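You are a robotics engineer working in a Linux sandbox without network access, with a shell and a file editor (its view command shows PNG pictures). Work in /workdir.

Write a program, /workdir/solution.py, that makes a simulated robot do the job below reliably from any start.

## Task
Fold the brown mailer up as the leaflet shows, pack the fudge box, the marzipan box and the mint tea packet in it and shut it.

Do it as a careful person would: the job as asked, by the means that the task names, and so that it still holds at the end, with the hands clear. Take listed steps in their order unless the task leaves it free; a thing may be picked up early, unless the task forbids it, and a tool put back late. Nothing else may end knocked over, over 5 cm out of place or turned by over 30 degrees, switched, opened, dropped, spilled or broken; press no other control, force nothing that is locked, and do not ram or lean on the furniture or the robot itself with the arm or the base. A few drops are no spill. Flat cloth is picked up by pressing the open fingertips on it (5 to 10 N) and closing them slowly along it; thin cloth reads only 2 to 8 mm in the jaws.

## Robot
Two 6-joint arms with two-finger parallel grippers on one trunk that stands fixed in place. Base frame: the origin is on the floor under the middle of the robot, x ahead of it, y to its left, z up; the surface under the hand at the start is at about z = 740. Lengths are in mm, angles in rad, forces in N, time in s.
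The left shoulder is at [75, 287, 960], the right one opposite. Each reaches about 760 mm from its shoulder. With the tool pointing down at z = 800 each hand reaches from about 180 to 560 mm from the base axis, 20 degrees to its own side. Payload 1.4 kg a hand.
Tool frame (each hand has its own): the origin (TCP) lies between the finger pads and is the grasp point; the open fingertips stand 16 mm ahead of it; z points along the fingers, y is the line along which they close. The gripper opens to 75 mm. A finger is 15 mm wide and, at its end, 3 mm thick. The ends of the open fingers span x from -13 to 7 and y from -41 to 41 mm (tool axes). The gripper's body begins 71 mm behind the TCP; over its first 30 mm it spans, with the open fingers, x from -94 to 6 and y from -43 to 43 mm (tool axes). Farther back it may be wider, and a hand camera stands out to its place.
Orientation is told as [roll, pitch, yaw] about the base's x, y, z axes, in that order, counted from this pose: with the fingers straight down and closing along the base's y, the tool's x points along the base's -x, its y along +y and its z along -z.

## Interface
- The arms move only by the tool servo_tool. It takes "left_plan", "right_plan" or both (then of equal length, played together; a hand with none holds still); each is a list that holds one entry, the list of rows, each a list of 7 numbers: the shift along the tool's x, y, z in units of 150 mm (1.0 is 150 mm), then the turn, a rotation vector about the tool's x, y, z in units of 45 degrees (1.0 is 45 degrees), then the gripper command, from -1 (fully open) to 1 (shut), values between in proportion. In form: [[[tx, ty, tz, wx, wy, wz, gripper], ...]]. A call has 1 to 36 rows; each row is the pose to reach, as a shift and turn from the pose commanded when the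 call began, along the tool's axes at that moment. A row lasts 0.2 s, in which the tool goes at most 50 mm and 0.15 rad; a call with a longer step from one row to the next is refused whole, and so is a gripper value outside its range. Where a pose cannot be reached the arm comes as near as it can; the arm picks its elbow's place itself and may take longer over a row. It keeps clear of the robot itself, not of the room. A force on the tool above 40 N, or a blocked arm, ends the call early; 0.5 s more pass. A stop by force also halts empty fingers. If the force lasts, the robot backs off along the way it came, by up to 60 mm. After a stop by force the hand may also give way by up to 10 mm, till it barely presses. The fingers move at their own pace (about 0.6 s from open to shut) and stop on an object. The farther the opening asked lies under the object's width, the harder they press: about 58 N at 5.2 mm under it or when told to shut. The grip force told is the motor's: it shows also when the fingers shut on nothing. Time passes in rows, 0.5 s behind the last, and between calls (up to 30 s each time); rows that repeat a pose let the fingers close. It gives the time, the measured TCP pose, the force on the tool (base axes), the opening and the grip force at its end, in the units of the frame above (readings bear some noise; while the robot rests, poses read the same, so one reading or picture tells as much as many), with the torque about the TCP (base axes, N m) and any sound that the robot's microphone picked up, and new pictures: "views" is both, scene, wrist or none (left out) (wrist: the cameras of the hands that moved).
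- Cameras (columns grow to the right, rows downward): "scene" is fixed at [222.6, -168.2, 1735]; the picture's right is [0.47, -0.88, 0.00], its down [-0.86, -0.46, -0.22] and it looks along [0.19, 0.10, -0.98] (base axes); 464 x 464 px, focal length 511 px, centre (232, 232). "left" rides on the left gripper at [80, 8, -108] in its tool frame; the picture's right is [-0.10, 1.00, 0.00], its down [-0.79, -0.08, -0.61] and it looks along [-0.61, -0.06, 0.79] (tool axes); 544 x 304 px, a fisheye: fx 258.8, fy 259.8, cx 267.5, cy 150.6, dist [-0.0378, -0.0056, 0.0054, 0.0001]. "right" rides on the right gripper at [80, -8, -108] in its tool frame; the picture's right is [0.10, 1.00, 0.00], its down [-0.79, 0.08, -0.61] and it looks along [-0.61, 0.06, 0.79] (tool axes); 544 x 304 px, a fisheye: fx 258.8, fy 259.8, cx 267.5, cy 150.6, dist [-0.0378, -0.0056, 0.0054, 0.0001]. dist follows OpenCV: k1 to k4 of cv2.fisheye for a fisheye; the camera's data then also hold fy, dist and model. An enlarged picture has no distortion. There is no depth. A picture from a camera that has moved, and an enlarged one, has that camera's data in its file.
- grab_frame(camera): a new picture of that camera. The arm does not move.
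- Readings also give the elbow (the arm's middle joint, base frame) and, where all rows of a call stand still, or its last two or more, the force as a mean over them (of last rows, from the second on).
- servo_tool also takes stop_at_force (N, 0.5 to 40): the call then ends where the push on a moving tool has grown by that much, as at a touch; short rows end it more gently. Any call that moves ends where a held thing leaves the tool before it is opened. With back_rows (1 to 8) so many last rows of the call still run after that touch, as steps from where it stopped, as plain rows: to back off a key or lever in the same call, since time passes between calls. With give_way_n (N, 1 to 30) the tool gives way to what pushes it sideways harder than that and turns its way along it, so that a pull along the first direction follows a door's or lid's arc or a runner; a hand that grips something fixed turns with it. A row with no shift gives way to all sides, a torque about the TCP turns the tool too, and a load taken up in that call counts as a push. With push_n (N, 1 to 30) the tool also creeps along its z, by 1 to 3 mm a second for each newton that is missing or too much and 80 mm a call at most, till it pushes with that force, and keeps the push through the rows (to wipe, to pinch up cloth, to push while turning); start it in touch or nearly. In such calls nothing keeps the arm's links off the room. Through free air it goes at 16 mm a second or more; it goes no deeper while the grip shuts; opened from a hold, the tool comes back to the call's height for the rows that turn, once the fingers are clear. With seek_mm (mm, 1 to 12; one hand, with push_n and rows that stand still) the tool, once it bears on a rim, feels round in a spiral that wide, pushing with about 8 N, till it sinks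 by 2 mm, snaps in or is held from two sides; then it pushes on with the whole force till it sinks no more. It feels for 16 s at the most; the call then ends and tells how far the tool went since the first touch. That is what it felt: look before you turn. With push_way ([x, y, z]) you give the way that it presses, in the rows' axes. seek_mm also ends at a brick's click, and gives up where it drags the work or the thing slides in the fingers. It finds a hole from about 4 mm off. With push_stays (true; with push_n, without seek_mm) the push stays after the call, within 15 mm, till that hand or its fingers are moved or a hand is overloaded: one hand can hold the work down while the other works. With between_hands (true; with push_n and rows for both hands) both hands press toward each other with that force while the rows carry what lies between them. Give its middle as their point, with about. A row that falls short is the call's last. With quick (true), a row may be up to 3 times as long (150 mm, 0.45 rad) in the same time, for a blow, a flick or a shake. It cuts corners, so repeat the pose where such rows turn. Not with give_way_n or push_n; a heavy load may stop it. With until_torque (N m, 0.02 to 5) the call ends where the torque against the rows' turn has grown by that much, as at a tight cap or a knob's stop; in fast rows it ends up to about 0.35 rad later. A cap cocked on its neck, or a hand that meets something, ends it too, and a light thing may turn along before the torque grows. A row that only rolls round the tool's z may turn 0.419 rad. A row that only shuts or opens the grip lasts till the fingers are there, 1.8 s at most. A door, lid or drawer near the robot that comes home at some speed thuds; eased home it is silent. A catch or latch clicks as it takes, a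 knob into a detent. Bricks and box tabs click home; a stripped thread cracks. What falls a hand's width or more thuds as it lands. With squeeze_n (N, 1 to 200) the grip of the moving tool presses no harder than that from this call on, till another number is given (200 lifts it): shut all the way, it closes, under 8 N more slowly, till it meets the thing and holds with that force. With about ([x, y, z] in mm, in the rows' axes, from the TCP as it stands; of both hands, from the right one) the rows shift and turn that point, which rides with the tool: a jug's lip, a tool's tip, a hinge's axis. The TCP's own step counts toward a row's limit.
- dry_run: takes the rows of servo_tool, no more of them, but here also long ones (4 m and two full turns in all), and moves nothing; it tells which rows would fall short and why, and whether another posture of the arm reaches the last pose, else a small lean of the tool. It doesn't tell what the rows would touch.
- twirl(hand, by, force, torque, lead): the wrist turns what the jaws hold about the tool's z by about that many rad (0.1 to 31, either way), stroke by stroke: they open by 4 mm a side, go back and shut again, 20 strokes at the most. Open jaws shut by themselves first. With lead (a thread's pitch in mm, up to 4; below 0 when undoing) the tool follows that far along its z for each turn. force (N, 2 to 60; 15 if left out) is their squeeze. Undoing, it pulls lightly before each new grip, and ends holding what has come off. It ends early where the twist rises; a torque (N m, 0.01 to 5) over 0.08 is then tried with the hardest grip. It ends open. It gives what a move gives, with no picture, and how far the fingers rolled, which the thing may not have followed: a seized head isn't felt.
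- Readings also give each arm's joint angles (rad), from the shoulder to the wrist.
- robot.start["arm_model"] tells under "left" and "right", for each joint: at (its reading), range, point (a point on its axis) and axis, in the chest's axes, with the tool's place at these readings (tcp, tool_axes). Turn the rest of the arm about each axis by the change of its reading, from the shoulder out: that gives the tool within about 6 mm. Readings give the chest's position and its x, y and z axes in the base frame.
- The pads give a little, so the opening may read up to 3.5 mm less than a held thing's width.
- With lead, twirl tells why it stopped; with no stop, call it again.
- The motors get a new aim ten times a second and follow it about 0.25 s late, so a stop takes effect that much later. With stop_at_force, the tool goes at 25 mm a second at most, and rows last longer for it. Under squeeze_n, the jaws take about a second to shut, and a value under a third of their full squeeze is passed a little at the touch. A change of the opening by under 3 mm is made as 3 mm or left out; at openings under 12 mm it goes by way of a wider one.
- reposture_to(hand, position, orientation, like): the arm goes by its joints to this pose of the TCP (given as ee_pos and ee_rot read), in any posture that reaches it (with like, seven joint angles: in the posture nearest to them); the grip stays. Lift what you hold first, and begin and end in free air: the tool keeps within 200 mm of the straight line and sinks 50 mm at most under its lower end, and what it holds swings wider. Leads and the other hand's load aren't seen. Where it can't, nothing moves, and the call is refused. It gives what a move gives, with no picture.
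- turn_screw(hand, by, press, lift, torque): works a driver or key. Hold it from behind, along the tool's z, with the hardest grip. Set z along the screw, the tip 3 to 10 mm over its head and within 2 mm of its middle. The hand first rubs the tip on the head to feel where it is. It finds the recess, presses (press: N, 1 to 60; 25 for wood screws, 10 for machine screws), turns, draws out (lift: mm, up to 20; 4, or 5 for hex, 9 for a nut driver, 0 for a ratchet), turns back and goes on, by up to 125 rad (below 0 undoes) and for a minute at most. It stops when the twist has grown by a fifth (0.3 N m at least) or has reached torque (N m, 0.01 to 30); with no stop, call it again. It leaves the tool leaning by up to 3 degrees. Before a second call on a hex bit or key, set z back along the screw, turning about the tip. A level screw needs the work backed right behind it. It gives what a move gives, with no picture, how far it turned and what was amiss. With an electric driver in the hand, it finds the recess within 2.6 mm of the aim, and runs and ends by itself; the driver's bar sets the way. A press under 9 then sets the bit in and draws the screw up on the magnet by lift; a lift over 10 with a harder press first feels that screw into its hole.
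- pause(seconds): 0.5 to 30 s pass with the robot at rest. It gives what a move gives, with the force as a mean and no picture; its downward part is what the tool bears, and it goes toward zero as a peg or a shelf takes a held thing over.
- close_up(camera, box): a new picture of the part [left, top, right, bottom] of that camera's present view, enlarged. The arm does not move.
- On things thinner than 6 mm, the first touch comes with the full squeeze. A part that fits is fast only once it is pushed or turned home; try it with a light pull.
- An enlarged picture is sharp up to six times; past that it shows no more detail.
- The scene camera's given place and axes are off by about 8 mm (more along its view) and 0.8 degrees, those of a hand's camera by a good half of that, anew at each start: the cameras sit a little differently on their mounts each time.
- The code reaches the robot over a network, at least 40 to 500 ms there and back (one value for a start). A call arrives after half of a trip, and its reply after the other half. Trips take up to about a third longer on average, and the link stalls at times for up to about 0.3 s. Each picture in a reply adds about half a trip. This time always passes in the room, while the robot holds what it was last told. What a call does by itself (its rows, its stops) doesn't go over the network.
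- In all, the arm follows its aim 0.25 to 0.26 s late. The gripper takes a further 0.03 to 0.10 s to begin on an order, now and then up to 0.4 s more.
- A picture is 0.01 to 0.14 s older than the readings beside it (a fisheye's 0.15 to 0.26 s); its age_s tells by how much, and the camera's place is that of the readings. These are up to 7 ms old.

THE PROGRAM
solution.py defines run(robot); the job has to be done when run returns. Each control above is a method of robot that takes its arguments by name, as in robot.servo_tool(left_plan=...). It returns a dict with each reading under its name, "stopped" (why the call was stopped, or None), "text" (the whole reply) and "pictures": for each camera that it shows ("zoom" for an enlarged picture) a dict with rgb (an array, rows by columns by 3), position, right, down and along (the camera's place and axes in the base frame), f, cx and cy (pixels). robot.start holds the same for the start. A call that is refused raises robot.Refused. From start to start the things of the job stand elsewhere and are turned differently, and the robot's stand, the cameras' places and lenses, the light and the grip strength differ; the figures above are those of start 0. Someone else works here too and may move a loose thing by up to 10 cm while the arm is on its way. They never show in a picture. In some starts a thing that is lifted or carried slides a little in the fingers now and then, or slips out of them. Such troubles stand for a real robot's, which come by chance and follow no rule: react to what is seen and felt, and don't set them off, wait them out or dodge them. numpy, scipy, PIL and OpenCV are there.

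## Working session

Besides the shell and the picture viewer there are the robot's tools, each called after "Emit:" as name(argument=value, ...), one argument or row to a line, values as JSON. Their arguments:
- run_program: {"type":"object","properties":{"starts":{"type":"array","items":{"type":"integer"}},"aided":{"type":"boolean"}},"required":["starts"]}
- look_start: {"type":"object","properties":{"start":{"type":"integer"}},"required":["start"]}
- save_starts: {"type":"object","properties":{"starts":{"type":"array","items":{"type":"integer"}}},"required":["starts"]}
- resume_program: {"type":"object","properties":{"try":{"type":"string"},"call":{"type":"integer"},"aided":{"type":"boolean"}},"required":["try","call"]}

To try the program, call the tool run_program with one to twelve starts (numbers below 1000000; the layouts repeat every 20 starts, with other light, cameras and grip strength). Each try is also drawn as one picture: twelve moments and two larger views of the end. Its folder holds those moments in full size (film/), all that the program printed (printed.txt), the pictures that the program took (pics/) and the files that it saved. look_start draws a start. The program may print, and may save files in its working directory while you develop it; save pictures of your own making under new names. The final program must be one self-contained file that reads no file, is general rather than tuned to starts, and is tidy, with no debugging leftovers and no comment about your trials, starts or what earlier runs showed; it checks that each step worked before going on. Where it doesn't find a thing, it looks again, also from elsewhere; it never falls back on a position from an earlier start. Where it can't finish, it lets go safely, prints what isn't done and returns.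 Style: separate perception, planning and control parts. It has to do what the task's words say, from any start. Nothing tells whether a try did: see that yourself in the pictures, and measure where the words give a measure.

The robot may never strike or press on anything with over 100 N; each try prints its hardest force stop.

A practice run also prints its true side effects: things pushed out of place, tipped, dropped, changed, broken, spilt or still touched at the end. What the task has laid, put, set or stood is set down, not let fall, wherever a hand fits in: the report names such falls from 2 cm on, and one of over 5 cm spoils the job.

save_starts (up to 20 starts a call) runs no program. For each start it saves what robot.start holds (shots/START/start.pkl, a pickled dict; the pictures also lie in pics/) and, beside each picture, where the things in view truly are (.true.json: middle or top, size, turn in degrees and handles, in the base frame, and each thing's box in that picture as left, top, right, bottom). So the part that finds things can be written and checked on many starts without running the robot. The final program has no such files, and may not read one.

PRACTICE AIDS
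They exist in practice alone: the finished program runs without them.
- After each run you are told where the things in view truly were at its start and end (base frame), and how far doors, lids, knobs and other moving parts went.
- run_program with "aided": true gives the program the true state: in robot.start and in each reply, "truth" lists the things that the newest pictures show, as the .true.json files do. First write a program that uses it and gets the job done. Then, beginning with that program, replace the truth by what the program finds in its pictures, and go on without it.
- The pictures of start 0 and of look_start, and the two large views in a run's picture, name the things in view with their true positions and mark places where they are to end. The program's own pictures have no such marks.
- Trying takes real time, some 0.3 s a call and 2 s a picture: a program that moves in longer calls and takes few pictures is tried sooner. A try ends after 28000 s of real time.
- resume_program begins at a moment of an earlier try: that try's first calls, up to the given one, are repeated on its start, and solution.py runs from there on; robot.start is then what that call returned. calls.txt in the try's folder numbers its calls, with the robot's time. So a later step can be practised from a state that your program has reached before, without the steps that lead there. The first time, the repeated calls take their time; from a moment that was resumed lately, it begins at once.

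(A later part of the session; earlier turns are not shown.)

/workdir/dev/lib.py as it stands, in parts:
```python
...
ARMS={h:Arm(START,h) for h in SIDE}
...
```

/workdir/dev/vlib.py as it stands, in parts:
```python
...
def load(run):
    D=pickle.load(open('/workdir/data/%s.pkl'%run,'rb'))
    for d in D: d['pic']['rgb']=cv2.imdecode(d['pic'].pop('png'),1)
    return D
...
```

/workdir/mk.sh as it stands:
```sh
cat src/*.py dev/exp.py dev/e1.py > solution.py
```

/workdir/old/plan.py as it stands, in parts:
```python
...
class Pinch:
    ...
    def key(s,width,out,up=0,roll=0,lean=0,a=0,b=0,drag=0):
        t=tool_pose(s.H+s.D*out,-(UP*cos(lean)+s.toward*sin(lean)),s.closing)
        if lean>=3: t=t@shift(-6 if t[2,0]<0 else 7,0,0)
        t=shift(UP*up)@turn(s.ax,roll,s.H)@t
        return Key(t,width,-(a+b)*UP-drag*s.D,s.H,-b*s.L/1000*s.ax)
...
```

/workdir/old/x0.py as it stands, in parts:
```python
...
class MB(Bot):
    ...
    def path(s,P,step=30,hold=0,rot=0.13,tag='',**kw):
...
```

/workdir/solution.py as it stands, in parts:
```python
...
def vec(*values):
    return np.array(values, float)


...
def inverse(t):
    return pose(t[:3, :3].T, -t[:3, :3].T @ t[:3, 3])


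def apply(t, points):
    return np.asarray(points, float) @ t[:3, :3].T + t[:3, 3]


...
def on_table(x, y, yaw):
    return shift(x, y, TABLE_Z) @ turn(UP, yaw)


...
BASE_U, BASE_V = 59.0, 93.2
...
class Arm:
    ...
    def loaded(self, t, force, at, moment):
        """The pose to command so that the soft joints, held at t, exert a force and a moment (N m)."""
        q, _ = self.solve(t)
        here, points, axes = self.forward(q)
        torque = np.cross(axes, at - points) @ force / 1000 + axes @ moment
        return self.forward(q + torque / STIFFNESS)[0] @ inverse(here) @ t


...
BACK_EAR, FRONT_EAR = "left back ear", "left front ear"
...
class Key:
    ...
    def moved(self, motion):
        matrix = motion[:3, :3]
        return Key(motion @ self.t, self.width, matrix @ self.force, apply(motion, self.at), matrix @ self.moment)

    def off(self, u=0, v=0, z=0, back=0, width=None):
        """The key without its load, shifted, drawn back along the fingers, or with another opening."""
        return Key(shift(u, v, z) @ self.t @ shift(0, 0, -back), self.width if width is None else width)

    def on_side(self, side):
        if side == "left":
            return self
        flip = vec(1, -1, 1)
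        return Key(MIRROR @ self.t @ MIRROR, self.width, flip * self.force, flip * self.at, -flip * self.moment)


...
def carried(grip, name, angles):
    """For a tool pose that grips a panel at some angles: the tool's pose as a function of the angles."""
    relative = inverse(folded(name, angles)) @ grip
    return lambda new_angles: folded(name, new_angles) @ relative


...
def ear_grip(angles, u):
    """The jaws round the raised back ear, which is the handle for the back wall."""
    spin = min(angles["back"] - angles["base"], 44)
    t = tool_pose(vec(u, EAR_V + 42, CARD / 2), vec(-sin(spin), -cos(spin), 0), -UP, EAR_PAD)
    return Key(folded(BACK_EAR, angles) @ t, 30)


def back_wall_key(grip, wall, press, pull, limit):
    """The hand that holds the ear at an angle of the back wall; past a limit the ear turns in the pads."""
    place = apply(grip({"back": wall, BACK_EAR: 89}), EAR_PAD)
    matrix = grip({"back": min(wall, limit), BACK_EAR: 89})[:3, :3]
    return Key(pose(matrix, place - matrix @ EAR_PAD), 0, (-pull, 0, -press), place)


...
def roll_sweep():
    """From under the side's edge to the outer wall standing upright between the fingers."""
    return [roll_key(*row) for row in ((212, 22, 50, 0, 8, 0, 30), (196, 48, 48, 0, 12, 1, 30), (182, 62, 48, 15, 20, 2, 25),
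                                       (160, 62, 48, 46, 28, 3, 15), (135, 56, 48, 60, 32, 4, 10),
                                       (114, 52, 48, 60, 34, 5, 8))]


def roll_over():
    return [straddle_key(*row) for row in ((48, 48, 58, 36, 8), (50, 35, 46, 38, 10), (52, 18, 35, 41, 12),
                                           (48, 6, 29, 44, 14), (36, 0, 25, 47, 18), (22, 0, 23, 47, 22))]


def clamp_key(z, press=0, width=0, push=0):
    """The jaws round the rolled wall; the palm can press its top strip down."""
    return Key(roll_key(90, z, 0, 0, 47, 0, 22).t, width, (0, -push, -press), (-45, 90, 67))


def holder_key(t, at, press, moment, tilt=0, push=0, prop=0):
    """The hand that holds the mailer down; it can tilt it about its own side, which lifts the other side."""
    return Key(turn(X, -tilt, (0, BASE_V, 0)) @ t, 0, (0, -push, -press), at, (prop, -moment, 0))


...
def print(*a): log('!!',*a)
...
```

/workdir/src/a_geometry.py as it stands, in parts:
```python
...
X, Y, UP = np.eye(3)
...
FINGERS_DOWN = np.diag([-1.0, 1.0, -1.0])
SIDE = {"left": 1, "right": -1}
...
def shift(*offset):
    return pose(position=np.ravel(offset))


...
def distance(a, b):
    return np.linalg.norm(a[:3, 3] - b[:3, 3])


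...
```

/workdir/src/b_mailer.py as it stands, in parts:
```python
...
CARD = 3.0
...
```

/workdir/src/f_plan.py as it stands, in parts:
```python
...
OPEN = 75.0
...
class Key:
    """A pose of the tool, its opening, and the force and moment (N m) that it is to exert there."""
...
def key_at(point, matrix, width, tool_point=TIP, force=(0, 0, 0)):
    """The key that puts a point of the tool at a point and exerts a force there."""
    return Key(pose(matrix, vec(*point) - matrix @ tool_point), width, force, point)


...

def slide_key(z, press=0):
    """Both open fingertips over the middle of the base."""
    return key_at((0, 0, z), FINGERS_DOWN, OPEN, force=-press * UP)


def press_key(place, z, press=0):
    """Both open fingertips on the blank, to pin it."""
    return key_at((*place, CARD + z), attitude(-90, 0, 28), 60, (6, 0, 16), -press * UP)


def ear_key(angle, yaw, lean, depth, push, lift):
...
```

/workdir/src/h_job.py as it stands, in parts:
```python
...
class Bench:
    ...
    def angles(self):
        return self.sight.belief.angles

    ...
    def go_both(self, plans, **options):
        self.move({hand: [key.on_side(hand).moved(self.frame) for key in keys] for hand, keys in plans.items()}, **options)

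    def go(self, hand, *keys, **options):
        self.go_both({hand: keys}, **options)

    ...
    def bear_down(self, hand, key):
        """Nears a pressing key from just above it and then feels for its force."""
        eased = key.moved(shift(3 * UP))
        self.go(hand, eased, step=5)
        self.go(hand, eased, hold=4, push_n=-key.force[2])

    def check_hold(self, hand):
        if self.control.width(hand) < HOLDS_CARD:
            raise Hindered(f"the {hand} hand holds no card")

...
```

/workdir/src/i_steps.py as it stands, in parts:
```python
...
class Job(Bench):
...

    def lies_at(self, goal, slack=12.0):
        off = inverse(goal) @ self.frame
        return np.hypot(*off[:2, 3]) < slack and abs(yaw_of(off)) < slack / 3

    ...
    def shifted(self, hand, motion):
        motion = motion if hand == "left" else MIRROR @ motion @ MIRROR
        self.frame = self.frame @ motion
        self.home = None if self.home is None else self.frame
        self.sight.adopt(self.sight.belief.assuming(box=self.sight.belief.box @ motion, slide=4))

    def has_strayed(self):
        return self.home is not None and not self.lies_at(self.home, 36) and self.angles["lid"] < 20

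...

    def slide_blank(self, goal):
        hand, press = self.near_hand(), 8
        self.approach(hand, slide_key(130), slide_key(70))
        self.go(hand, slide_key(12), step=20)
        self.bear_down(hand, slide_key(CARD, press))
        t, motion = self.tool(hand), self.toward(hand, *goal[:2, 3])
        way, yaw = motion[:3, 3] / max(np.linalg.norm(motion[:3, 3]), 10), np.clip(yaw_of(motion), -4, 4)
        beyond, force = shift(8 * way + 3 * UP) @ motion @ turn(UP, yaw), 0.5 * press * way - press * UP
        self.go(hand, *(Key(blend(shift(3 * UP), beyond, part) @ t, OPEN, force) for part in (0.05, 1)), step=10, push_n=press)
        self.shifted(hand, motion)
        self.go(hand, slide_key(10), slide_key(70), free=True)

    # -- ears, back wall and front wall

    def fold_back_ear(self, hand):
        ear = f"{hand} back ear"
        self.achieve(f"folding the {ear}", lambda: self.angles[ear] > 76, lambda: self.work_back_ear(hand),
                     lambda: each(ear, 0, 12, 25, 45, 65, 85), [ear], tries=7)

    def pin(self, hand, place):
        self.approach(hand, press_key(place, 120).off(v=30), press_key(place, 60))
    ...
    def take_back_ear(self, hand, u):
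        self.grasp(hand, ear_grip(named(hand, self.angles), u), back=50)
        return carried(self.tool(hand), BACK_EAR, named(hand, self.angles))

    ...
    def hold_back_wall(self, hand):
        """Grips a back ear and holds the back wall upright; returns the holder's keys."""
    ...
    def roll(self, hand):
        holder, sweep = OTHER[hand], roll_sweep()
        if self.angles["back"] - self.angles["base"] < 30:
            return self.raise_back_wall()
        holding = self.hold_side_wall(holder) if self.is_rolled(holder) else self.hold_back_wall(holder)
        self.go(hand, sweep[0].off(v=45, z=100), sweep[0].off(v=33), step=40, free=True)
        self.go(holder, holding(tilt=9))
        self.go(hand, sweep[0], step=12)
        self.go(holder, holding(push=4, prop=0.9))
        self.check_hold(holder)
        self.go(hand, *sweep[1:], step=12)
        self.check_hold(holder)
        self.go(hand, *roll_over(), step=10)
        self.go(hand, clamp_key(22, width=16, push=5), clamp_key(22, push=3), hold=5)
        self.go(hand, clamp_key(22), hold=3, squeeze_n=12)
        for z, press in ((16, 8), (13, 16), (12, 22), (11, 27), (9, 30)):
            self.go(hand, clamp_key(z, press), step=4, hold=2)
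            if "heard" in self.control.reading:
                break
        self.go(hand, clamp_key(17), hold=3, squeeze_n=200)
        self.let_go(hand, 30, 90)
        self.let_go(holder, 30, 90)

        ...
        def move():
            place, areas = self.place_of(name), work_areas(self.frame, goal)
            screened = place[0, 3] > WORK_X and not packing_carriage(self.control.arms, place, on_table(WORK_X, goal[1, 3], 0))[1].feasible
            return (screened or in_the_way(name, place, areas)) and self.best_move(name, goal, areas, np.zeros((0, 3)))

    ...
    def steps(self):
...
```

```bash
cd /workdir; ./lg 106_start1 150 8-8 | head -60; cat tmp/v.py; ls runs/106_start3/pics | tail -5
```

```text
--- 106_start1
== 8 roll the first side wall
183 R[61 -95 98] F[0 1 2] w30
 glance sh0.93/75 [-2 0 0] d[-1 5]-0.0
184 R[61 -90 44] F[0 0 3] w30
185 R[61 -90 43] F[-3 -2 4] w2 M[372 31]-1
186 R[31 -91 32] F[-4 -1 14] w2 row 27 (right hand): limit at 41 N (the readings are from af M[373 31]0 Rbe=91 back=78
!! rolling the left wall: stopped in row 27 (right hand): the force on the tool passed its limit at 41 N (the readings are from after the stop); the c
187 R[-23 -91 75] F[3 2 -3] w26 M[371 32]-1 Rbe=89 back=37
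188 L[-42 210 174] F[-2 0 -1] w75 R[-39 -213 173] F[-6 -1 -2] w75
S@188 n2 sh0.91 Lout=1~2.3 d[-4 6]0.7
189 R[55 -94 92] F[-7 -4 0] w30
 glance sh0.89/72 [-2 0 0] d[-2 7]1.0
190 R[56 -92 43] F[1 1 2] w30
191 R[56 -92 42] F[2 1 4] w2 M[372 32]-1
192 R[20 -97 19] F[-5 -3 32] w2 back=80
193 L[29 248 22] F[-1 0 2] w0
194 R[25 -103 21] F[-6 0 29] w2 M[387 37]-8 t6 Rbe=80 Rout=6 back=75
195 L[28 218 14] F[3 8 -3] w0 M[389 38]-9 t6
196 R[25 -95 22] F[-3 -5 25] w2 Lin=5 Lout=9 Ltop=6 M[389 38]-9 Rbe=82 Rout=1
197 L[1 88 79] F[-1 4 5] w60 Lbe=98 Lfe=107 Lin=12 Lout=92 Ltop=26 M[378 32]-1 Rbe=88
198 L[19 70 63] F[-5 2 12] w26 row 12 (left hand): limit at 46 N (the readings are from aft Lbe=110 Lfe=118 Lin=85 M[389 22]-3 Rbe=90 back=78
!! rolling the left wall: stopped in row 12 (left hand): the force on the tool passed its limit at 46 N (the readings are from after the stop); the co
199 L[-35 81 106] F[4 -2 -1] w50 Lfe=84 Lin=44 Lout=51 Ltop=28 M[384 24]0 Rbe=91
200 R[-11 -93 79] F[5 4 -2] w26 Lbe=89 M[383 23]0 Rbe=89 front=81
201 L[-43 214 169] F[-5 -1 -2] w74 R[-40 -214 172] F[-5 -1 -1] w75
S@201 n2 sh0.87 Lout=51~0.9 d[-6 6]0.7 Ltop:44/28 Lin:24/44 back:36/78
202 R[55 -90 95] F[0 -1 2] w30 back=37
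 glance sh0.89/75 [-4 -2 0] d[-3 7]1.2 Ltop:46/28 Lin:26/44
203 R[58 -89 44] F[-2 -2 1] w30
204 R[58 -90 44] F[4 2 2] w2 M[382 24]0
205 R[19 -95 20] F[-6 -2 34] w2 M[382 24]1 Rbe=90 back=80
206 L[24 248 19] F[-1 1 4] w0
207 R[25 -102 22] F[-5 0 30] w2 M[407 34]-12 t4 Rbe=76 Rout=4 back=74
208 L[27 213 15] F[4 3 -4] w0 M[409 34]-12 t4
209 R[28 -89 24] F[-2 -4 24] w2 M[401 35]-6 Rbe=83 Rout=1
210 L[1 90 72] F[-1 4 4] w60 Lbe=93 Lfe=93 Lout=91
211 L[1 88 46] F[2 0 2] w28 row 10 (left hand): limit at 44 N (the readings are from aft Lbe=89 Lfe=89 Lin=107 Lout=89 Ltop=33 M[397 29]-2 Rbe=88 fron
!! rolling the left wall: stopped in row 10 (left hand): the force on the tool passed its limit at 44 N (the readings are from after the stop); the co
212 L[-40 101 101] F[4 -1 -2] w52 Lfe=84 Lin=59 Lout=52 Ltop=29 M[394 26]1 Rbe=90 back=77
213 R[-7 -88 79] F[4 3 -2] w26 Lbe=86 M[394 27]0 t20 Rbe=89
214 L[-40 210 171] F[-7 -1 -2] w75 R[-41 -212 173] F[-6 -1 -1] w75 M[402 27]0 t36
S@214 n2 sh0.89 Lout=51~1.6 Ltop:54/28 Lin:35/59 front:81/77 Lbe:90/86 back:36/77
215 L[-4 25 67] F[-2 1 3] w60 M[403 27]0 t37 back=37
 glance sh0.87/56 [-3 0 0] Ltop:52/28 Lin:35/59
216 L[-4 24 8] F[-4 2 5] w60 Lfe=87 M[417 23]-1 front=90
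217 L[-6 25 4] F[-3 1 26] w60
218 L[-6 25 4] F[-3 1 23] w60
219 R[42 -94 88] F[-1 1 2] w31
 glance sh0.18/11 [0 0 0] d[-29 11]0.9 Ltop:52/28 Lin:35/59 front:78/90
!! rolling the left wall: the mailer is not where it was
220 L[-15 68 53] F[1 -1 -4] w75 Lfe=84 Lin=52 Lout=46 Ltop=25 M[418 26]-1 front=84
221 R[43 -96 151] F[-1 1 -3] w54
222 L[-40 213 174] F[-1 1 -2] w75 R[-40 -213 175] F[6 2 1] w74
S@222 n2 sh0.88 Lout=47~1.0 d[-1 6]0.6 Ltop:47/25 Lin:29/52 front:78/84
223 L[-77 59 75] F[-1 1 2] w36
 glance sh0.89/65 [1 0 0] d[-3 6]0.4 Ltop:46/25 Lin:31/52
224 L[-67 32 26] F[-4 3 2] w36
225 L[-66 32 27] F[-3 3 3] w2 M[417 25]-1 front=77
226 L[-68 32 27] F[3 -1 0] w2 M[366 30]-1 back=35 front=74
import sys,glob,pickle,numpy as np,cv2
# v.py [run] cams scale cols idx...   (film = last film frame)
a=sys.argv[1:]; d=sorted(glob.glob('/workdir/runs/'+(a[0] if a[0]!='-' else '')+'*'))[-1]; sc=float(a[2]); cols=int(a[3])
ims=[]
for c in a[1].split(','):
    fs=sorted(glob.glob(d+'/film/*.png')) if c=='film' else sorted(glob.glob(d+'/pics/*_'+c+'.png'))
    for i in (a[4:] or ['-1']):
        if -len(fs)<=int(i)<len(fs):
            im=cv2.imread(fs[int(i)]); im=im[:,120:520] if c=='film' else im
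            cv2.putText(im,fs[int(i)].split('/')[-1][:-4],(3,14),0,.5,(0,255,255)); ims.append(cv2.resize(im,None,fx=sc,fy=sc,interpolation=cv2.INTER_AREA if sc<1 else cv2.INTER_CUBIC))
rows=[ims[i:i+cols] for i in range(0,len(ims),cols)]
W=max(sum(i.shape[1] for i in r) for r in rows); out=[]
for r in rows:
    H=max(i.shape[0] for i in r); o=np.zeros((H,W,3),np.uint8); x=0
    for i in r: o[:i.shape[0],x:x+i.shape[1]]=i; x+=i.shape[1]
    out.append(o)
cv2.imwrite('/workdir/tmp/a.png',np.vstack(out))
257_right.png
258_left.json
258_left.png
258_right.json
258_right.png
```

```bash
cd /workdir; cat dev/lib.py; cat tmp/r1.py; grep -n "def hold_back_wall" -A22 runs/090_start5/*.py | head -50; ls runs/090_start5
```

```text
import sys,glob,pickle,os
for f in sorted(glob.glob('/workdir/src/*.py')): exec(compile(open(f).read(),f,'exec'),globals())
np.set_printoptions(precision=2,suppress=True,linewidth=200)
START=pickle.load(open('/workdir/shots/5/start.pkl','rb'))
ARMS={h:Arm(START,h) for h in SIDE}
def margin(h,keys,box,side=None):
    m=9
    for k in keys:
        k=k.on_side(side or h).moved(box); a=ARMS[h]
        m=min(m,a.solve(k.t)[1],a.solve(a.loaded(k.t,k.force,k.at,k.moment))[1])
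        P=apply(k.t,hand_corners(k.width)); pts=a.forward(a.solve(k.t)[0])[1]
        P=np.vstack([P,pts[3:5]]); r=np.r_[np.zeros(len(P)-2),59,49]
        g=np.hypot(np.maximum(P[:,0]-TRUNK_FRONT,0),np.maximum(P[:,2]-TRUNK_TOP,0))-r
        if g.min()<5: m=min(m,-0.99)
    return m
def rmap(jobs,xs=range(280,401,20),ys=(-60,0,60,120),rs=(-20,0,20)):
    print('x\\y,rot',*['%d,%d'%(y,r) for r in rs for y in ys])
    for x in xs: print(x,*[('| ' if y==ys[0] else '')+'%3d'%np.clip(100*min(margin(j[0],j[1],on_table(x,y,r),*j[2:]) for j in jobs),-99,99) for r in rs for y in ys])
def low(keys): return [int(apply(k.t,hand_corners(k.width))[hand_corners(0)[:,2]<10,2].min()) for k in keys]
def box_cloud(lo,hi):
    g=np.stack(np.meshgrid(*[np.linspace(a,b,int((b-a)/6)+2) for a,b in zip(lo,hi)]),-1).reshape(-1,3)
    return g[((g==lo)|(g==hi)).any(1)]
BODY=np.vstack([box_cloud((-100,-45,-110),(6,45,-71)),box_cloud((70,-28,-142),(100,28,-108)),box_cloud((-80,-35,-200),(-8,35,-110))])
def clear(k,ang,lim=12):
    P=apply(k.t,np.vstack([finger_cloud(k.width),BODY])); o={'table':P[:,2].min()}
    for n in PANELS:
        Q=apply(inverse(folded(n,ang)),P); o[n]=np.hypot(np.maximum(-inside(n,Q),0),np.maximum(abs(Q[:,2]-1.5)-1.5,0)).min()
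    return {n.replace('left ','L').replace('right ','R'):int(d) for n,d in o.items() if d<lim}
from scipy.spatial import cKDTree
def gap(k1,k2):
    P,Q=[apply(k.t,np.vstack([finger_cloud(k.width),BODY])) for k in (k1,k2)]
    return int(cKDTree(P).query(Q)[0].min())
def hand_corners(width):
    """Corners of the fingers, the gripper's body and its camera, in the tool's axes."""
    finger = [(-6, 0, 16), (6, 0, 16), (-6, 3, 16), (6, 3, 16), (-30, 10, -17), (6, 10, -17),
              (-55, 19, -38), (-95, 24, -57), (6, 24, -60)]
    fingers = [(x, s * (width / 2 + y), z) for x, y, z in finger for s in (1, -1)]
    body = [(x, y, z) for x in (-100, 6) for y in (-45, 45) for z in (-71, -110)]
    camera = [(x, y, z) for x in (70, 100) for y in (-28, 28) for z in (-108, -142)]
    return np.array(fingers + body + camera, float)
import sys; sys.path.insert(0,'/workdir/dev')
from lib import *
def room(h,key,fr):
    k=key.on_side(h).moved(fr); A=ARMS[h]; return A.room(A.loaded(k.t,k.force,k.at,k.moment))
def K(slope,lean):
    spin=slope-lean
    return Key(folded(BACK_EAR,{'back':slope,BACK_EAR:89})@tool_pose(vec(84,EAR_V+42,CARD/2),vec(-sin(spin),-cos(spin),0),-UP,(-4,0,5)),30)
for x in (315,325,345,365):
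    print(x,end=' ')
    for y in (-120,-60,0,120):
        fr=on_table(x,y,0)
        print('| y%d'%y,' '.join('%3.0f'%(100*room('left',k,fr)) for k in (K(0,4).off(back=115),K(0,4).off(back=50),K(0,4),K(0,-4),K(32,-4),K(50,40),K(82,36),K(82,42))),end=' ')
    print()
1549:    def hold_back_wall(self, hand):
1550-        """Grips a back ear and holds the back wall upright; returns the holder's keys."""
1551-        grip, limit = self.stand_back_wall(hand)
1552-        self.go(hand, back_wall_key(grip, 90, 24, 0, limit), hold=3, squeeze_n=200)
1553-        self.check_hold(hand)
1554-        t = carried(self.tool(hand), BACK_EAR, {"back": 92.3, BACK_EAR: 89})({"back": 86, BACK_EAR: 89})
1555-        return lambda **tilting: holder_key(t, (BASE_U, 85, 0), 20, 0.6, **tilting)
1556-
1557-    def hold_side_wall(self, hand):
1558-        """Grips a rolled wall; returns the holder's keys."""
1559-        key = clamp_key(17, width=40)
1560-        self.approach(hand, key.off(z=150), key.off(z=75))
1561-        self.go(hand, key, step=15)
1562-        self.go(hand, key.off(width=0), hold=4, squeeze_n=200)
1563-        self.check_hold(hand)
1564-        t = self.tool(hand)
1565-        return lambda **tilting: holder_key(t, (10, 85, 0), 18, 0, **tilting)
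1566-
1567-    def roll(self, hand):
1568-        holder, sweep = OTHER[hand], roll_sweep()
1569-        if self.angles["base"] > 10:
1570-            return self.raise_back_wall()
1571-        holding = self.hold_side_wall(holder) if self.is_rolled(holder) else self.hold_back_wall(holder)
calls.txt
data3.pkl
film
film.png
log.txt
pics
printed.txt
solution.py
state3.pkl
```

```bash
cd /workdir; grep -n "def stand_back_wall" -A20 runs/090_start5/solution.py; grep -n "def back_wall_key" -A8 runs/090_start5/solution.py; cat > tmp/r2.py <<'E'
import sys; sys.path.insert(0,'/workdir/dev')
from lib import *
def room(h,key,fr):
    k=key.on_side(h).moved(fr); A=ARMS[h]; return A.room(A.loaded(k.t,k.force,k.at,k.moment))
def stiff(h,key,fr):
    k=key.on_side(h).moved(fr); A=ARMS[h]; a=A.loaded(k.t,vec(0,0,-10),k.at,np.zeros(3)); d=apply(a@inverse(k.t),k.at)-k.at; return d
ang={'back':39,'base':0,BACK_EAR:87}
g=ear_grip(ang,94); grip=carried(g.t,BACK_EAR,ang)
for x in (365,380):
  for y in (-120,-60,0,60,120):
    fr=on_table(x,y,0)
    ks=[g.off(back=115),g]+[back_wall_key(grip,90,23,2,l) for l in (70,79,85,90)]
    t=ks[-1].t
    hk=[holder_key(t,(BASE_U,85,0),20,.6,**k) for k in ({'tilt':9},{'push':4,'prop':.9})]
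    print(x,y,'hold',' '.join('%3.0f'%(100*room('left',k,fr)) for k in ks+hk),'| roll',' '.join('%3.0f'%(100*room('left',k,fr)) for k in roll_sweep()[::2]+roll_over()[::2]+[clamp_key(22),clamp_key(12,27)]),stiff('left',ks[-1],fr).round(),stiff('left',clamp_key(12,27),fr).round())
E
python3 tmp/r2.py
```

```text
1453:    def stand_back_wall(self, hand):
1454-        """Takes a back ear and turns the back wall upright by it, till the ear stands on the base."""
1455-        wall = self.angles["back"]
1456-        spin, u = (np.interp(wall - self.angles["base"], (0, 30), ends) for ends in ((8, 44), (78, 87)))
1457-        limit = min(spin + (40 if self.angles[f"{hand} front ear"] > 45 else 52), 84)
1458-        self.grasp(hand, ear_grip(named(hand, self.angles), spin, u), back=50)
1459-        grip = carried(self.tool(hand), BACK_EAR, named(hand, self.angles))
1460-
1461-        def key(angle, press):
1462-            if spin < 20:
1463-                return back_wall_key(grip, angle, press, 0.009 * (angle - wall), at=(BASE_U, 85, 0))
1464-            return back_wall_key(grip, angle, press, 0.1)
1465-
1466-        free_to = max(wall + 3, 36 if spin < 20 else 44)
1467-        self.go(hand, *(key(angle, 3).moved(shift(6 * UP)) for angle in np.linspace(wall, free_to, 3)))
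1468-        self.go(hand, *map(key, np.linspace(free_to + 3, limit, 5), np.linspace(12, 18, 5)), step=5)
1469-        self.check_hold(hand)
1470-        self.go(hand, back_wall_key(grip, limit, 22, 0.1), hold=2, squeeze_n=20)
1471-        self.go(hand, *(back_wall_key(grip, a, 24, 0, limit) for a in np.linspace(limit, 90, 4)[1:]), step=5, hold=3)
1472-        return grip, limit
1473-
910:def back_wall_key(grip, wall, press=0, moment=0, spin_limit=90, at=None):
911-    """The hand that holds the ear at an angle of the back wall; past a limit the ear turns in the pads."""
912-    pad = vec(-4, 0, 5)
913-    place = apply(grip({"back": wall, BACK_EAR: 89}), pad)
914-    matrix = grip({"back": min(wall, spin_limit), BACK_EAR: 89})[:3, :3]
915-    return Key(pose(matrix, place - matrix @ pad), 0, -press * UP, place if at is None else at, -moment * Y)
916-
917-
918-def lid_down_key(wall, gap=0):
365 -120 hold -15   5  17   9   5   3   4   5 | roll  58  42  24  15   9  15  23  11 [-16.  11. -18.] [-7.  8. -9.]
365 -60 hold   7  19  16   8   4   2   3   4 | roll  58  42  24  15   8  15  23  10 [-17.  11. -18.] [-8.  8. -8.]
365 0 hold  18  30  15   6   2  -0   1   2 | roll  58  42  24  15   7  15  23   9 [-19.  10. -18.] [-9.  7. -8.]
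365 60 hold  25  38  14   4  -0  -3  -1  -0 | roll  55  41  23  15   6  14  23   7 [-21.   9. -19.] [-10.   6.  -7.]
365 120 hold  30  43  12   3  -2  -5  -2  -2 | roll  44  41  23  16   5  13  23   6 [-24.   7. -20.] [-11.   4.  -7.]
380 -120 hold -14   0  25  16  12  10  11  12 | roll  65  50  32  23  16  23  30  18 [-16.  11. -19.] [-8.  8. -9.]
380 -60 hold  -1  14  24  15  11   9  10  10 | roll  64  49  32  23  15  22  30  17 [-18.  11. -18.] [-9.  8. -9.]
380 0 hold  13  25  22  13   9   7   8   9 | roll  59  49  31  23  14  22  30  16 [-20.  10. -18.] [-10.   7.  -8.]
380 60 hold  21  33  21  12   7   4   6   7 | roll  51  49  31  23  13  21  30  14 [-22.   9. -19.] [-11.   6.  -8.]
380 120 hold  25  38  20  10   5   2   5   5 | roll  40  49  30  23  12  21  30  13 [-25.   7. -20.] [-12.   4.  -8.]
```

```bash
cd /workdir; ./lg 106_start1 130 0-1 | grep -E "M\[|S@|CAL" | cut -c1-110; ./lg 106_start3 130 0-1 | grep -E "M\[|S@|CAL"| cut -c1-110; ./lg 106_start7 130 0-0 | grep -E "M\[|S@|CAL"| cut -c1-110; python3 - <<'E'
import json,glob
for s in range(20):
    f=glob.glob(f'/workdir/shots/{s}/pics/*scene.true.json')[0]
    T=json.load(open(f)); T=T if isinstance(T,list) else list(T.values())[0]
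    for t in T:
        if t['name']=='brown mailer': print(s,[round(x) for x in t['centre'][:2]],round(t['yaw']+90),end=' | ')
E
```

```text
CAL [6, 6] 0.98 d[-3 6]0.1 ['fudge box', 'marzipan box', 'mint tea packet'] [0.1 -0.1 -0.3 0.1 1.6 -0.4 0.1 0.
S@14 n2 sh0.97 d[-2 5]0.1
S@20 n2 sh0.98 d[-2 6]0.2
S@30 n2 sh0.98 d[-2 7]0.2
35 L[-41 13 5] F[5 -2 10] w74 M[344 28]5
36 L[-2 -1 65] F[1 0 -3] w75 M[343 28]5
S@37 n2 sh0.98 d[-2 5]-0.1
42 L[5 6 4] F[-4 0 11] w75 M[344 28]4
S@44 n2 sh0.98 d[-2 6]0.5
49 L[1 4 4] F[-6 4 10] w75 M[345 29]4
S@51 n2 sh0.98 d[-2 5]0.2
56 L[3 4 4] F[0 -3 12] w74 M[346 29]4
S@58 n2 sh0.98 d[-2 6]0.0
63 L[-1 3 4] F[-2 0 12] w74 M[346 30]4
S@65 n2 sh0.98 d[-2 5]-0.1
CAL [5, 6] 0.97 d[-1 0]0.3 ['fudge box', 'marzipan box', 'mint tea packet'] [0.3 -0.3 -0.4 -0.7 0.9 2.7 0 0.2 
S@14 n2 sh0.98 d[-1 0]0.3
S@22 n2 sh0.98 d[0 0]0.3
27 L[-9 -56 5] F[-2 6 10] w75 M[347 133]1
S@29 n2 sh0.98 d[-2 -1]-0.1
34 L[-3 -20 4] F[-3 6 12] w75 M[345 121]0
S@36 n2 sh0.98 d[-1 -1]0.3
CAL [6, 6] 0.98 d[0 5]0.2 ['fudge box', 'marzipan box'] [-0.4 -0.6 0 -3.6 -0.6 1.2 0.1 0 1 1.6 -0.8 -1.8 1.6 -Traceback (most recent call last):
  File "<stdin>", line 5, in <module>
TypeError: 'float' object is not iterable
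```

```bash
cd /workdir; python3 - <<'E'
import re
def sub(f,a,b):
    t=open(f).read(); assert t.count(a)==1,(f,a,t.count(a)); open(f,'w').write(t.replace(a,b))
sub('src/f_plan.py','''def slide_key(z, press=0):
    """Both open fingertips over the middle of the base."""
    return key_at((0, 0, z), FINGERS_DOWN, OPEN, force=-press * UP)
''','''def slide_key(z, press=0):
    """Shut fingertips over the flat side wall."""
    return key_at((40, 118, CARD + z), FINGERS_DOWN, 0, force=-press * UP)


def drag_keys(start, end, press):
    """A fingertip that presses on the blank drags it from one pose to another; it overshoots, as friction holds it back."""
    way = (end[:3, 3] - start[:3, 3]) / max(distance(start, end), 10)
    return [Key(t, 0, press * (way / 2 - UP)) for t in (start, shift(9 * way) @ end)]
''')
t=open('src/i_steps.py').read()
a=t.index('    def slide_blank'); b=t.index('    # -- ears, back wall')
t=t[:a]+'''    def slide_blank(self, goal):
        press, plans = 8, {}
        self.go_both({hand: [slide_key(120), slide_key(10)] for hand in SIDE}, free=True)
        for hand in SIDE:
            self.bear_down(hand, slide_key(0, press))
            plans[hand] = drag_keys(*(frame @ slide_key(3).on_side(hand).t for frame in (self.frame, goal)), press)
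        self.move(plans, step=10, push_n=press)
        self.shifted("left", inverse(self.frame) @ goal)
        self.go_both({hand: [slide_key(8), slide_key(70)] for hand in SIDE}, free=True)

'''+t[b:]
a=t.index('    def hold_back_wall'); b=t.index('    def hold_side_wall')
t=t[:a]+'''    def hold_back_wall(self, hand):
        """Grips a back ear and holds the back wall upright; returns the holder's keys."""
        wall = self.angles["back"]
        grip, limit = self.take_back_ear(hand, 94), min(wall, 44) + 40
        rows = [(wall + 3, 5, 1), (60, 10, 3), (72, 13, 5), (limit, 15, 6)]
        self.go(hand, *(back_wall_key(grip, *row, limit).moved(shift(3 * UP)) for row in rows if row[0] > wall), step=6)
        self.check_hold(hand)
        upright = back_wall_key(grip, 90, 20, 8, limit).moved(shift(3 * UP))
        self.go(hand, upright, step=5, hold=8, squeeze_n=26, push_n=20)
        self.go(hand, upright, hold=3, squeeze_n=200)
        self.check_hold(hand)
        t = shift(3 * UP) @ back_wall_key(grip, 86, 0, 0, limit - 5).t
        return lambda **tilting: holder_key(t, (BASE_U, 85, 0), 20, 0.75, **tilting)

'''+t[b:]
open('src/i_steps.py','w').write(t)
sub('src/i_steps.py','''        for z, press in ((16, 8), (13, 16), (12, 22), (11, 27), (9, 30)):
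            self.go(hand, clamp_key(z, press), step=4, hold=2)
''','''        for press in (10, 17, 24, 29):
            self.go(hand, clamp_key(20, press), step=4, hold=5, push_n=press)
''')
sub('src/i_steps.py','self.go(hand, clamp_key(17), hold=3, squeeze_n=200)','self.go(hand, clamp_key(22), hold=3, squeeze_n=200)')
sub('src/i_steps.py','def lies_at(self, goal, slack=12.0)','def lies_at(self, goal, slack=15.0)')
sub('src/i_steps.py','and self.angles["lid"] < 20','and max(self.angles["lid"], self.angles["base"]) < 15')
E
cat > dev/e1.py <<'E'
FIX=False; WATCH=tuple(range(1,15))
def main(j,first): steps(j,first,9)
E
sh mk.sh
```

```text
(no output)
```

Emit:
resume_program(
  try="106_start3",
  call=139,
  aided=true,
)

```text
start 3: the program ran to its end; ended at 588 s after 81 calls; force stops 3, the hardest at 50 N; side effects: none; picture: runs/107_start3/film.png
truly, at the start (base frame, mm): brown mailer middle [354.0, 169.0, 741.0], turned -89.0 degrees; fudge box middle [527.0, 356.0, 749.0], turned -118.0 degrees; brown mailer inside top [358.0, 169.0, 743.0], turned -89.0 degrees; marzipan box middle [283.0, -158.0, 749.0], turned 78.0 degrees; mint tea packet middle [540.0, -65.0, 749.0], turned 156.0 degrees; brown mailer left front ear middle [262.0, 283.0, 741.0], turned to -0.0 degrees (shut 90.0, open 0.0); brown mailer left outer wall middle [351.0, 294.0, 741.0], turned to -0.0 degrees (shut 90.0, open 0.0); brown mailer left wall top middle [350.0, 329.0, 741.0], turned to 0.0 degrees (shut 90.0, open 0.0); brown mailer right inner wall middle [359.0, -25.0, 741.0], turned to 0.0 degrees (shut 90.0, open 0.0); brown mailer right front ear middle [268.0, 50.0, 741.0], turned to -0.0 degrees (shut 90.0, open 0.0); brown mailer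 front wall middle [264.0, 167.0, 741.0], turned to 0.0 degrees (shut 90.0, open 0.0); brown mailer right wall top middle [358.0, 9.0, 741.0], turned to 0.0 degrees (shut 90.0, open 0.0); brown mailer left inner wall middle [349.0, 363.0, 741.0], turned to 0.0 degrees (shut 90.0, open 0.0); brown mailer right outer wall middle [357.0, 44.0, 741.0], turned to -0.0 degrees (shut 90.0, open 0.0); brown mailer left back ear middle [440.0, 287.0, 741.0], turned to 0.0 degrees (shut 90.0, open 0.0); brown mailer back wall middle [445.0, 171.0, 741.0], turned to -0.0 degrees (shut 90.0, open 0.0)
truly, at the end (base frame, mm): brown mailer middle [392.0, 127.0, 741.0], turned -94.0 degrees; fudge box middle [530.0, 354.0, 749.0], turned -179.0 degrees; brown mailer inside top [396.0, 126.0, 743.0], turned -94.0 degrees; marzipan box middle [283.0, -158.0, 749.0], turned 78.0 degrees; mint tea packet middle [532.0, -91.0, 749.0], turned 179.0 degrees; brown mailer left lid wing middle [460.0, 227.0, 863.0], turned to 0.1 degrees (shut 90.0, open 0.0); brown mailer right lid wing middle [446.0, 17.0, 863.0], turned to 0.2 degrees (shut 90.0, open 0.0); brown mailer left wall top middle [398.0, 217.0, 805.0], turned to 84.3 degrees (shut 90.0, open 0.0); brown mailer right wall top middle [386.0, 37.0, 805.0], turned to 79.9 degrees (shut 90.0, open 0.0); brown mailer left outer wall middle [399.0, 220.0, 773.0], turned to 89.6 degrees (shut 90.0, open 0.0); brown mailer left inner wall middle [398.0, 213.0, 774.0], turned to 95.0 degrees (shut 90.0, open 0.0); brown mailer right outer wall middle [386.0, 33.0, 773.0], turned to 89.6 degrees (shut 90.0, open 0.0); brown mailer right inner wall middle [386.0, 40.0, 775.0], turned to 99.3 degrees (shut 90.0, open 0.0); brown mailer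 tuck flap middle [455.0, 122.0, 947.0], turned to 0.2 degrees (shut 90.0, open 0.0); long slat middle [411.0, -253.0, 770.0], turned -180.0 degrees; brown mailer lid middle [453.0, 122.0, 862.0], turned to 0.0 degrees (shut 90.0, open 0.0)
truly, parts that move: brown mailer left front ear turns from 90 (shut) to 0 (open) degrees: -0 at the start, -16.1 to 146.7 on the way, 89.5 at the end; brown mailer left outer wall turns from 90 (shut) to 0 (open) degrees: -0 at the start, -0 to 90.4 on the way, 89.6 at the end; brown mailer left wall top turns from 90 (shut) to 0 (open) degrees: 0 at the start, 0 to 84.3 on the way, 84.3 at the end; brown mailer right inner wall turns from 90 (shut) to 0 (open) degrees: 0 at the start, 0 to 99.3 on the way, 99.3 at the end; brown mailer right front ear turns from 90 (shut) to 0 (open) degrees: -0 at the start, -16.1 to 140.3 on the way, 89.5 at the end; brown mailer front wall turns from 90 (shut) to 0 (open) degrees: 0 at the start, 0 to 143.7 on the way, 89 at the end; brown mailer right wall top turns from 90 (shut) to 0 (open) degrees: 0 at the start, 0 to 79.9 on the way, 79.9 at the end; brown mailer left inner wall turns from 90 (shut) to 0 (open) degrees: 0 at the start, 0 to 110.4 on the way, 95 at the end
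```

```bash
cd /workdir; ./lg 107 150 8-9
```

```text
--- 107_start3
resume 0.6 106_start3/sta stage 7
== 8 roll the first side wall
140 R[62 -92 95] F[2 1 3] w30 M[369 121]0
 glance sh0.91/69 [-2 -3 0] d[-1 2]0.4
141 R[65 -90 43] F[2 1 1] w30
142 R[62 -92 41] F[9 6 1] w2 M[370 121]-1 Rbe=87
143 R[27 -98 29] F[-3 -1 22] w2 M[365 120]0 back=73
144 R[11 -99 16] F[6 -2 22] w2 M[365 120]-1 back=90
145 R[10 -99 15] F[7 2 22] w2
146 L[28 246 21] F[-1 0 3] w0
147 R[17 -104 20] F[-2 2 17] w2 M[366 119]-1 t8 Rbe=86 Rout=8 back=87
148 L[27 212 17] F[4 5 -4] w0
149 R[16 -97 21] F[-4 -5 18] w2 Lin=3 Lout=7 Ltop=4 M[366 120]-1 Rout=1
150 L[0 84 76] F[0 3 0] w60 Lfe=90 Lin=12 Lout=90 Ltop=33 M[365 120]-1
151 L[12 84 17] F[0 -2 -2] w23 row 16 (left hand): the held thing left the tool; the comman Lin=87 Ltop=81 M[373 120]-3
152 L[12 84 16] F[-8 2 12] w23 R[19 -98 20] F[1 -2 15] w2
153 L[12 85 17] F[-2 3 8] w16 Lin=98 Ltop=74
154 L[13 86 17] F[-5 -1 8] w16 M[374 120]-3
155 L[11 88 17] F[-5 2 10] w13 row 9 (left hand): limit at 48 N (the readings are from afte Lin=106 Ltop=70 M[373 120]-3 back=88
!! rolling the left wall: stopped in row 9 (left hand): the force on the tool passed its limit at 48 N (the readings are from after the stop); the com
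156 L[-36 91 66] F[1 0 -4] w37 M[374 121]-3
157 R[-21 -96 74] F[3 4 -2] w26 Lin=72 Lout=87 Ltop=48 M[373 121]-3
158 L[-40 213 173] F[-5 -1 -2] w75 R[-40 -212 174] F[-5 -2 -2] w75 Lbe=85 Lfe=86 Lin=60 Lout=51 Ltop=43
159 L[0 180 212] F[0 2 -3] w75 R[0 -179 214] F[-6 -4 -3] w75
160 L[-41 210 175] F[-1 0 3] w75 R[-44 -211 174] F[3 3 0] w75
S@160 n4 sh0.89 Lout=52~0.7 d[-3 0]0.0 Ltop:53/43 Lin:51/60 back:45/88
161 R[49 -97 94] F[-9 -8 0] w31 back=45
 glance sh0.90/77 [-3 -3 0] d[0 3]0.1 Ltop:54/43 Lin:50/60
162 R[50 -94 46] F[-1 0 2] w31
163 R[51 -93 45] F[-9 -7 1] w2 M[373 119]-2 Rbe=87
164 R[19 -94 26] F[0 -1 17] w2 M[372 119]-2 Rbe=92 back=84
165 R[12 -97 20] F[7 -2 22] w3 Rfe=80 back=90
166 R[12 -97 20] F[7 -1 20] w2
167 L[27 247 20] F[-3 -1 2] w36
168 R[18 -103 23] F[-3 3 17] w2 M[372 118]-2 t6 Rbe=89 Rout=6 back=87
169 L[27 212 17] F[4 5 -4] w0
170 R[20 -92 24] F[-2 -4 16] w2 M[373 121]0 Rbe=91 Rout=1
171 L[-1 85 74] F[0 2 -2] w60 Lbe=88 Lfe=87 Lout=78
172 L[13 82 18] F[-4 1 8] w24 row 16 (left hand): limit at 45 N (the readings are from aft Lbe=91 Lfe=91 Lin=87 Lout=90 Ltop=80 M[381 120]-3
!! rolling the left wall: stopped in row 16 (left hand): the force on the tool passed its limit at 45 N (the readings are from after the stop); the co
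173 L[-31 84 68] F[5 -1 -2] w48 Lfe=87 Lin=65 Lout=75 Ltop=50 M[379 121]-1
174 R[-17 -90 78] F[4 5 -1] w26 Rbe=89
175 L[-44 213 172] F[-6 -2 -1] w75 R[-39 -211 175] F[-5 -3 -2] w75 Lbe=86 Lin=60 Lout=51 Ltop=45 M[398 120]-1 t45
S@175 n2 sh0.89 Lout=52~2.3 Ltop:54/45 Lin:53/60 back:46/88
176 L[-6 26 66] F[-7 4 14] w60 M[441 45]-14 back=42
 glance sh0.01/0 [0 0 0] d[-64 75]13.2 Ltop:54/45 Lin:53/60 base:46/0
!! rolling the left wall: the mailer is not where it was
177 L[-2 58 121] F[1 0 -3] w74 M[448 43]-14
178 L[-38 211 174] F[-4 -1 -1] w74 R[-40 -212 174] F[-5 -3 -2] w75
S@178 n2 sh0.91 Lout=50~1.5 d[0 0]-0.0 Ltop:55/45 Lin:52/60
179 L[-68 55 78] F[0 0 3] w36
 glance sh0.88/72 [1 1 0] d[-1 -1]0.1 Ltop:55/45 Lin:50/60
180 L[-63 29 29] F[-3 1 2] w36
181 L[-62 29 29] F[1 2 4] w2 M[450 43]-14
182 L[-63 28 31] F[4 -1 -2] w2 M[365 117]-1 back=39
183 L[-64 29 29] F[-4 -1 1] w2 M[365 119]-1
184 L[-64 29 30] F[0 -1 -4] w2
185 L[-67 64 90] F[1 -2 -3] w34
186 L[-39 210 174] F[-6 -1 -1] w75 R[-41 -213 173] F[5 2 0] w75
S@186 n2 sh0.93 Lout=51~0.9 d[-1 1]0.2 Ltop:55/45 Lin:49/60
187 R[54 -91 96] F[-8 -7 0] w30
 glance sh0.93/74 [-1 -2 0] d[0 3]0.2 Ltop:57/45 Lin:47/60
188 R[54 -91 45] F[-2 -3 2] w30
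189 R[55 -91 45] F[-9 -8 1] w2
190 R[22 -93 29] F[2 1 17] w2 Rbe=91 back=79
191 R[10 -95 19] F[8 0 21] w2 M[364 119]-1 Rbe=89 back=91
192 R[9 -95 19] F[8 0 22] w2
193 L[27 246 23] F[-1 0 2] w0
194 R[16 -101 22] F[-3 3 17] w2 M[364 119]-1 t7 Rout=7 back=88
195 L[27 213 17] F[5 4 -3] w0
196 R[16 -91 23] F[-2 -5 14] w2 M[365 122]0 Rout=1
197 L[1 86 76] F[-1 3 4] w60 Lbe=88 Lout=75 M[368 117]-1
198 L[13 86 15] F[-18 3 32] w24 Lbe=90 Lfe=91 Lin=96 Lout=90 Ltop=74 M[373 117]-3
199 L[17 88 17] F[-8 1 8] w9 Lin=110 Ltop=70 M[376 117]-4 back=90
200 L[17 88 17] F[-3 0 11] w9
201 L[17 90 16] F[-7 1 9] w9 row 9 (left hand): limit at 50 N (the readings are from afte Lin=102 Ltop=79 M[376 119]-4
!! rolling the left wall: stopped in row 9 (left hand): the force on the tool passed its limit at 50 N (the readings are from after the stop); the com
202 L[-31 92 63] F[0 1 -4] w33 M[377 121]-4
203 R[-18 -89 78] F[3 4 -2] w26 M[378 122]-5 Rfe=76
204 L[-41 212 172] F[-5 -2 -2] w75 R[-40 -212 173] F[-5 -2 -2] w75
S@204 n2 sh0.93 Lout=92~1.7 d[-4 -1]-0.2 Lin:97/101 back:83/90
== 9 roll the second side wall
205 L[18 90 89] F[-1 1 3] w42 back=83
 glance sh0.91/71 [-3 -1 0] d[-1 1]-0.1
206 L[28 89 21] F[-4 0 12] w39 Lin=98 Ltop=81 M[389 119]-5 front=86 {'heard': 'click, click'}
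207 L[30 88 21] F[-2 -1 8] w9 M[390 117]-5 back=85 front=88
208 R[26 -249 20] F[-1 -1 3] w0
209 L[26 93 16] F[-4 0 25] w9 Ltop=83 M[391 119]-5 t9
210 R[27 -212 22] F[-3 -1 4] w0
211 L[26 88 16] F[-7 2 27] w9 M[391 117]-5 t1 Rin=5 Rout=10 Rtop=5
212 R[5 -85 82] F[-2 -5 4] w60 M[390 117]-6 Rfe=90 Rin=12 Rout=90 Rtop=31
213 R[15 -86 24] F[-12 -7 19] w25 M[394 119]-4
214 R[20 -90 25] F[-9 0 10] w9 M[397 121]-3 Rtop=69
215 R[20 -91 25] F[-7 -3 9] w9 Rtop=71
216 R[20 -91 21] F[-7 -3 14] w9 back=88 {'heard': 'click, click'}
217 R[21 -91 23] F[-4 1 1] w9
218 R[-43 -89 84] F[1 0 -4] w30 M[394 120]-5 Rtop=80
219 L[-36 89 76] F[5 0 -2] w30 Lin=95 M[392 127]-4 Rin=99
220 L[-41 212 172] F[-4 -2 -1] w75 R[-37 -210 175] F[-5 -4 -2] w75
S@220 n2 sh0.88 Rout=92~1.5 d[-3 -1]0.2
END stage 9 cpu 15 calls 81 {'Lfe': 90, 'Lout': 90, 'Ltop': 84, 'Rin': 99, 'Rfe': 90, 'front': 89, 'Rtop': 80, 'Lin': 95, 'Rout': 90, 'Lbe': 90, 'back
```

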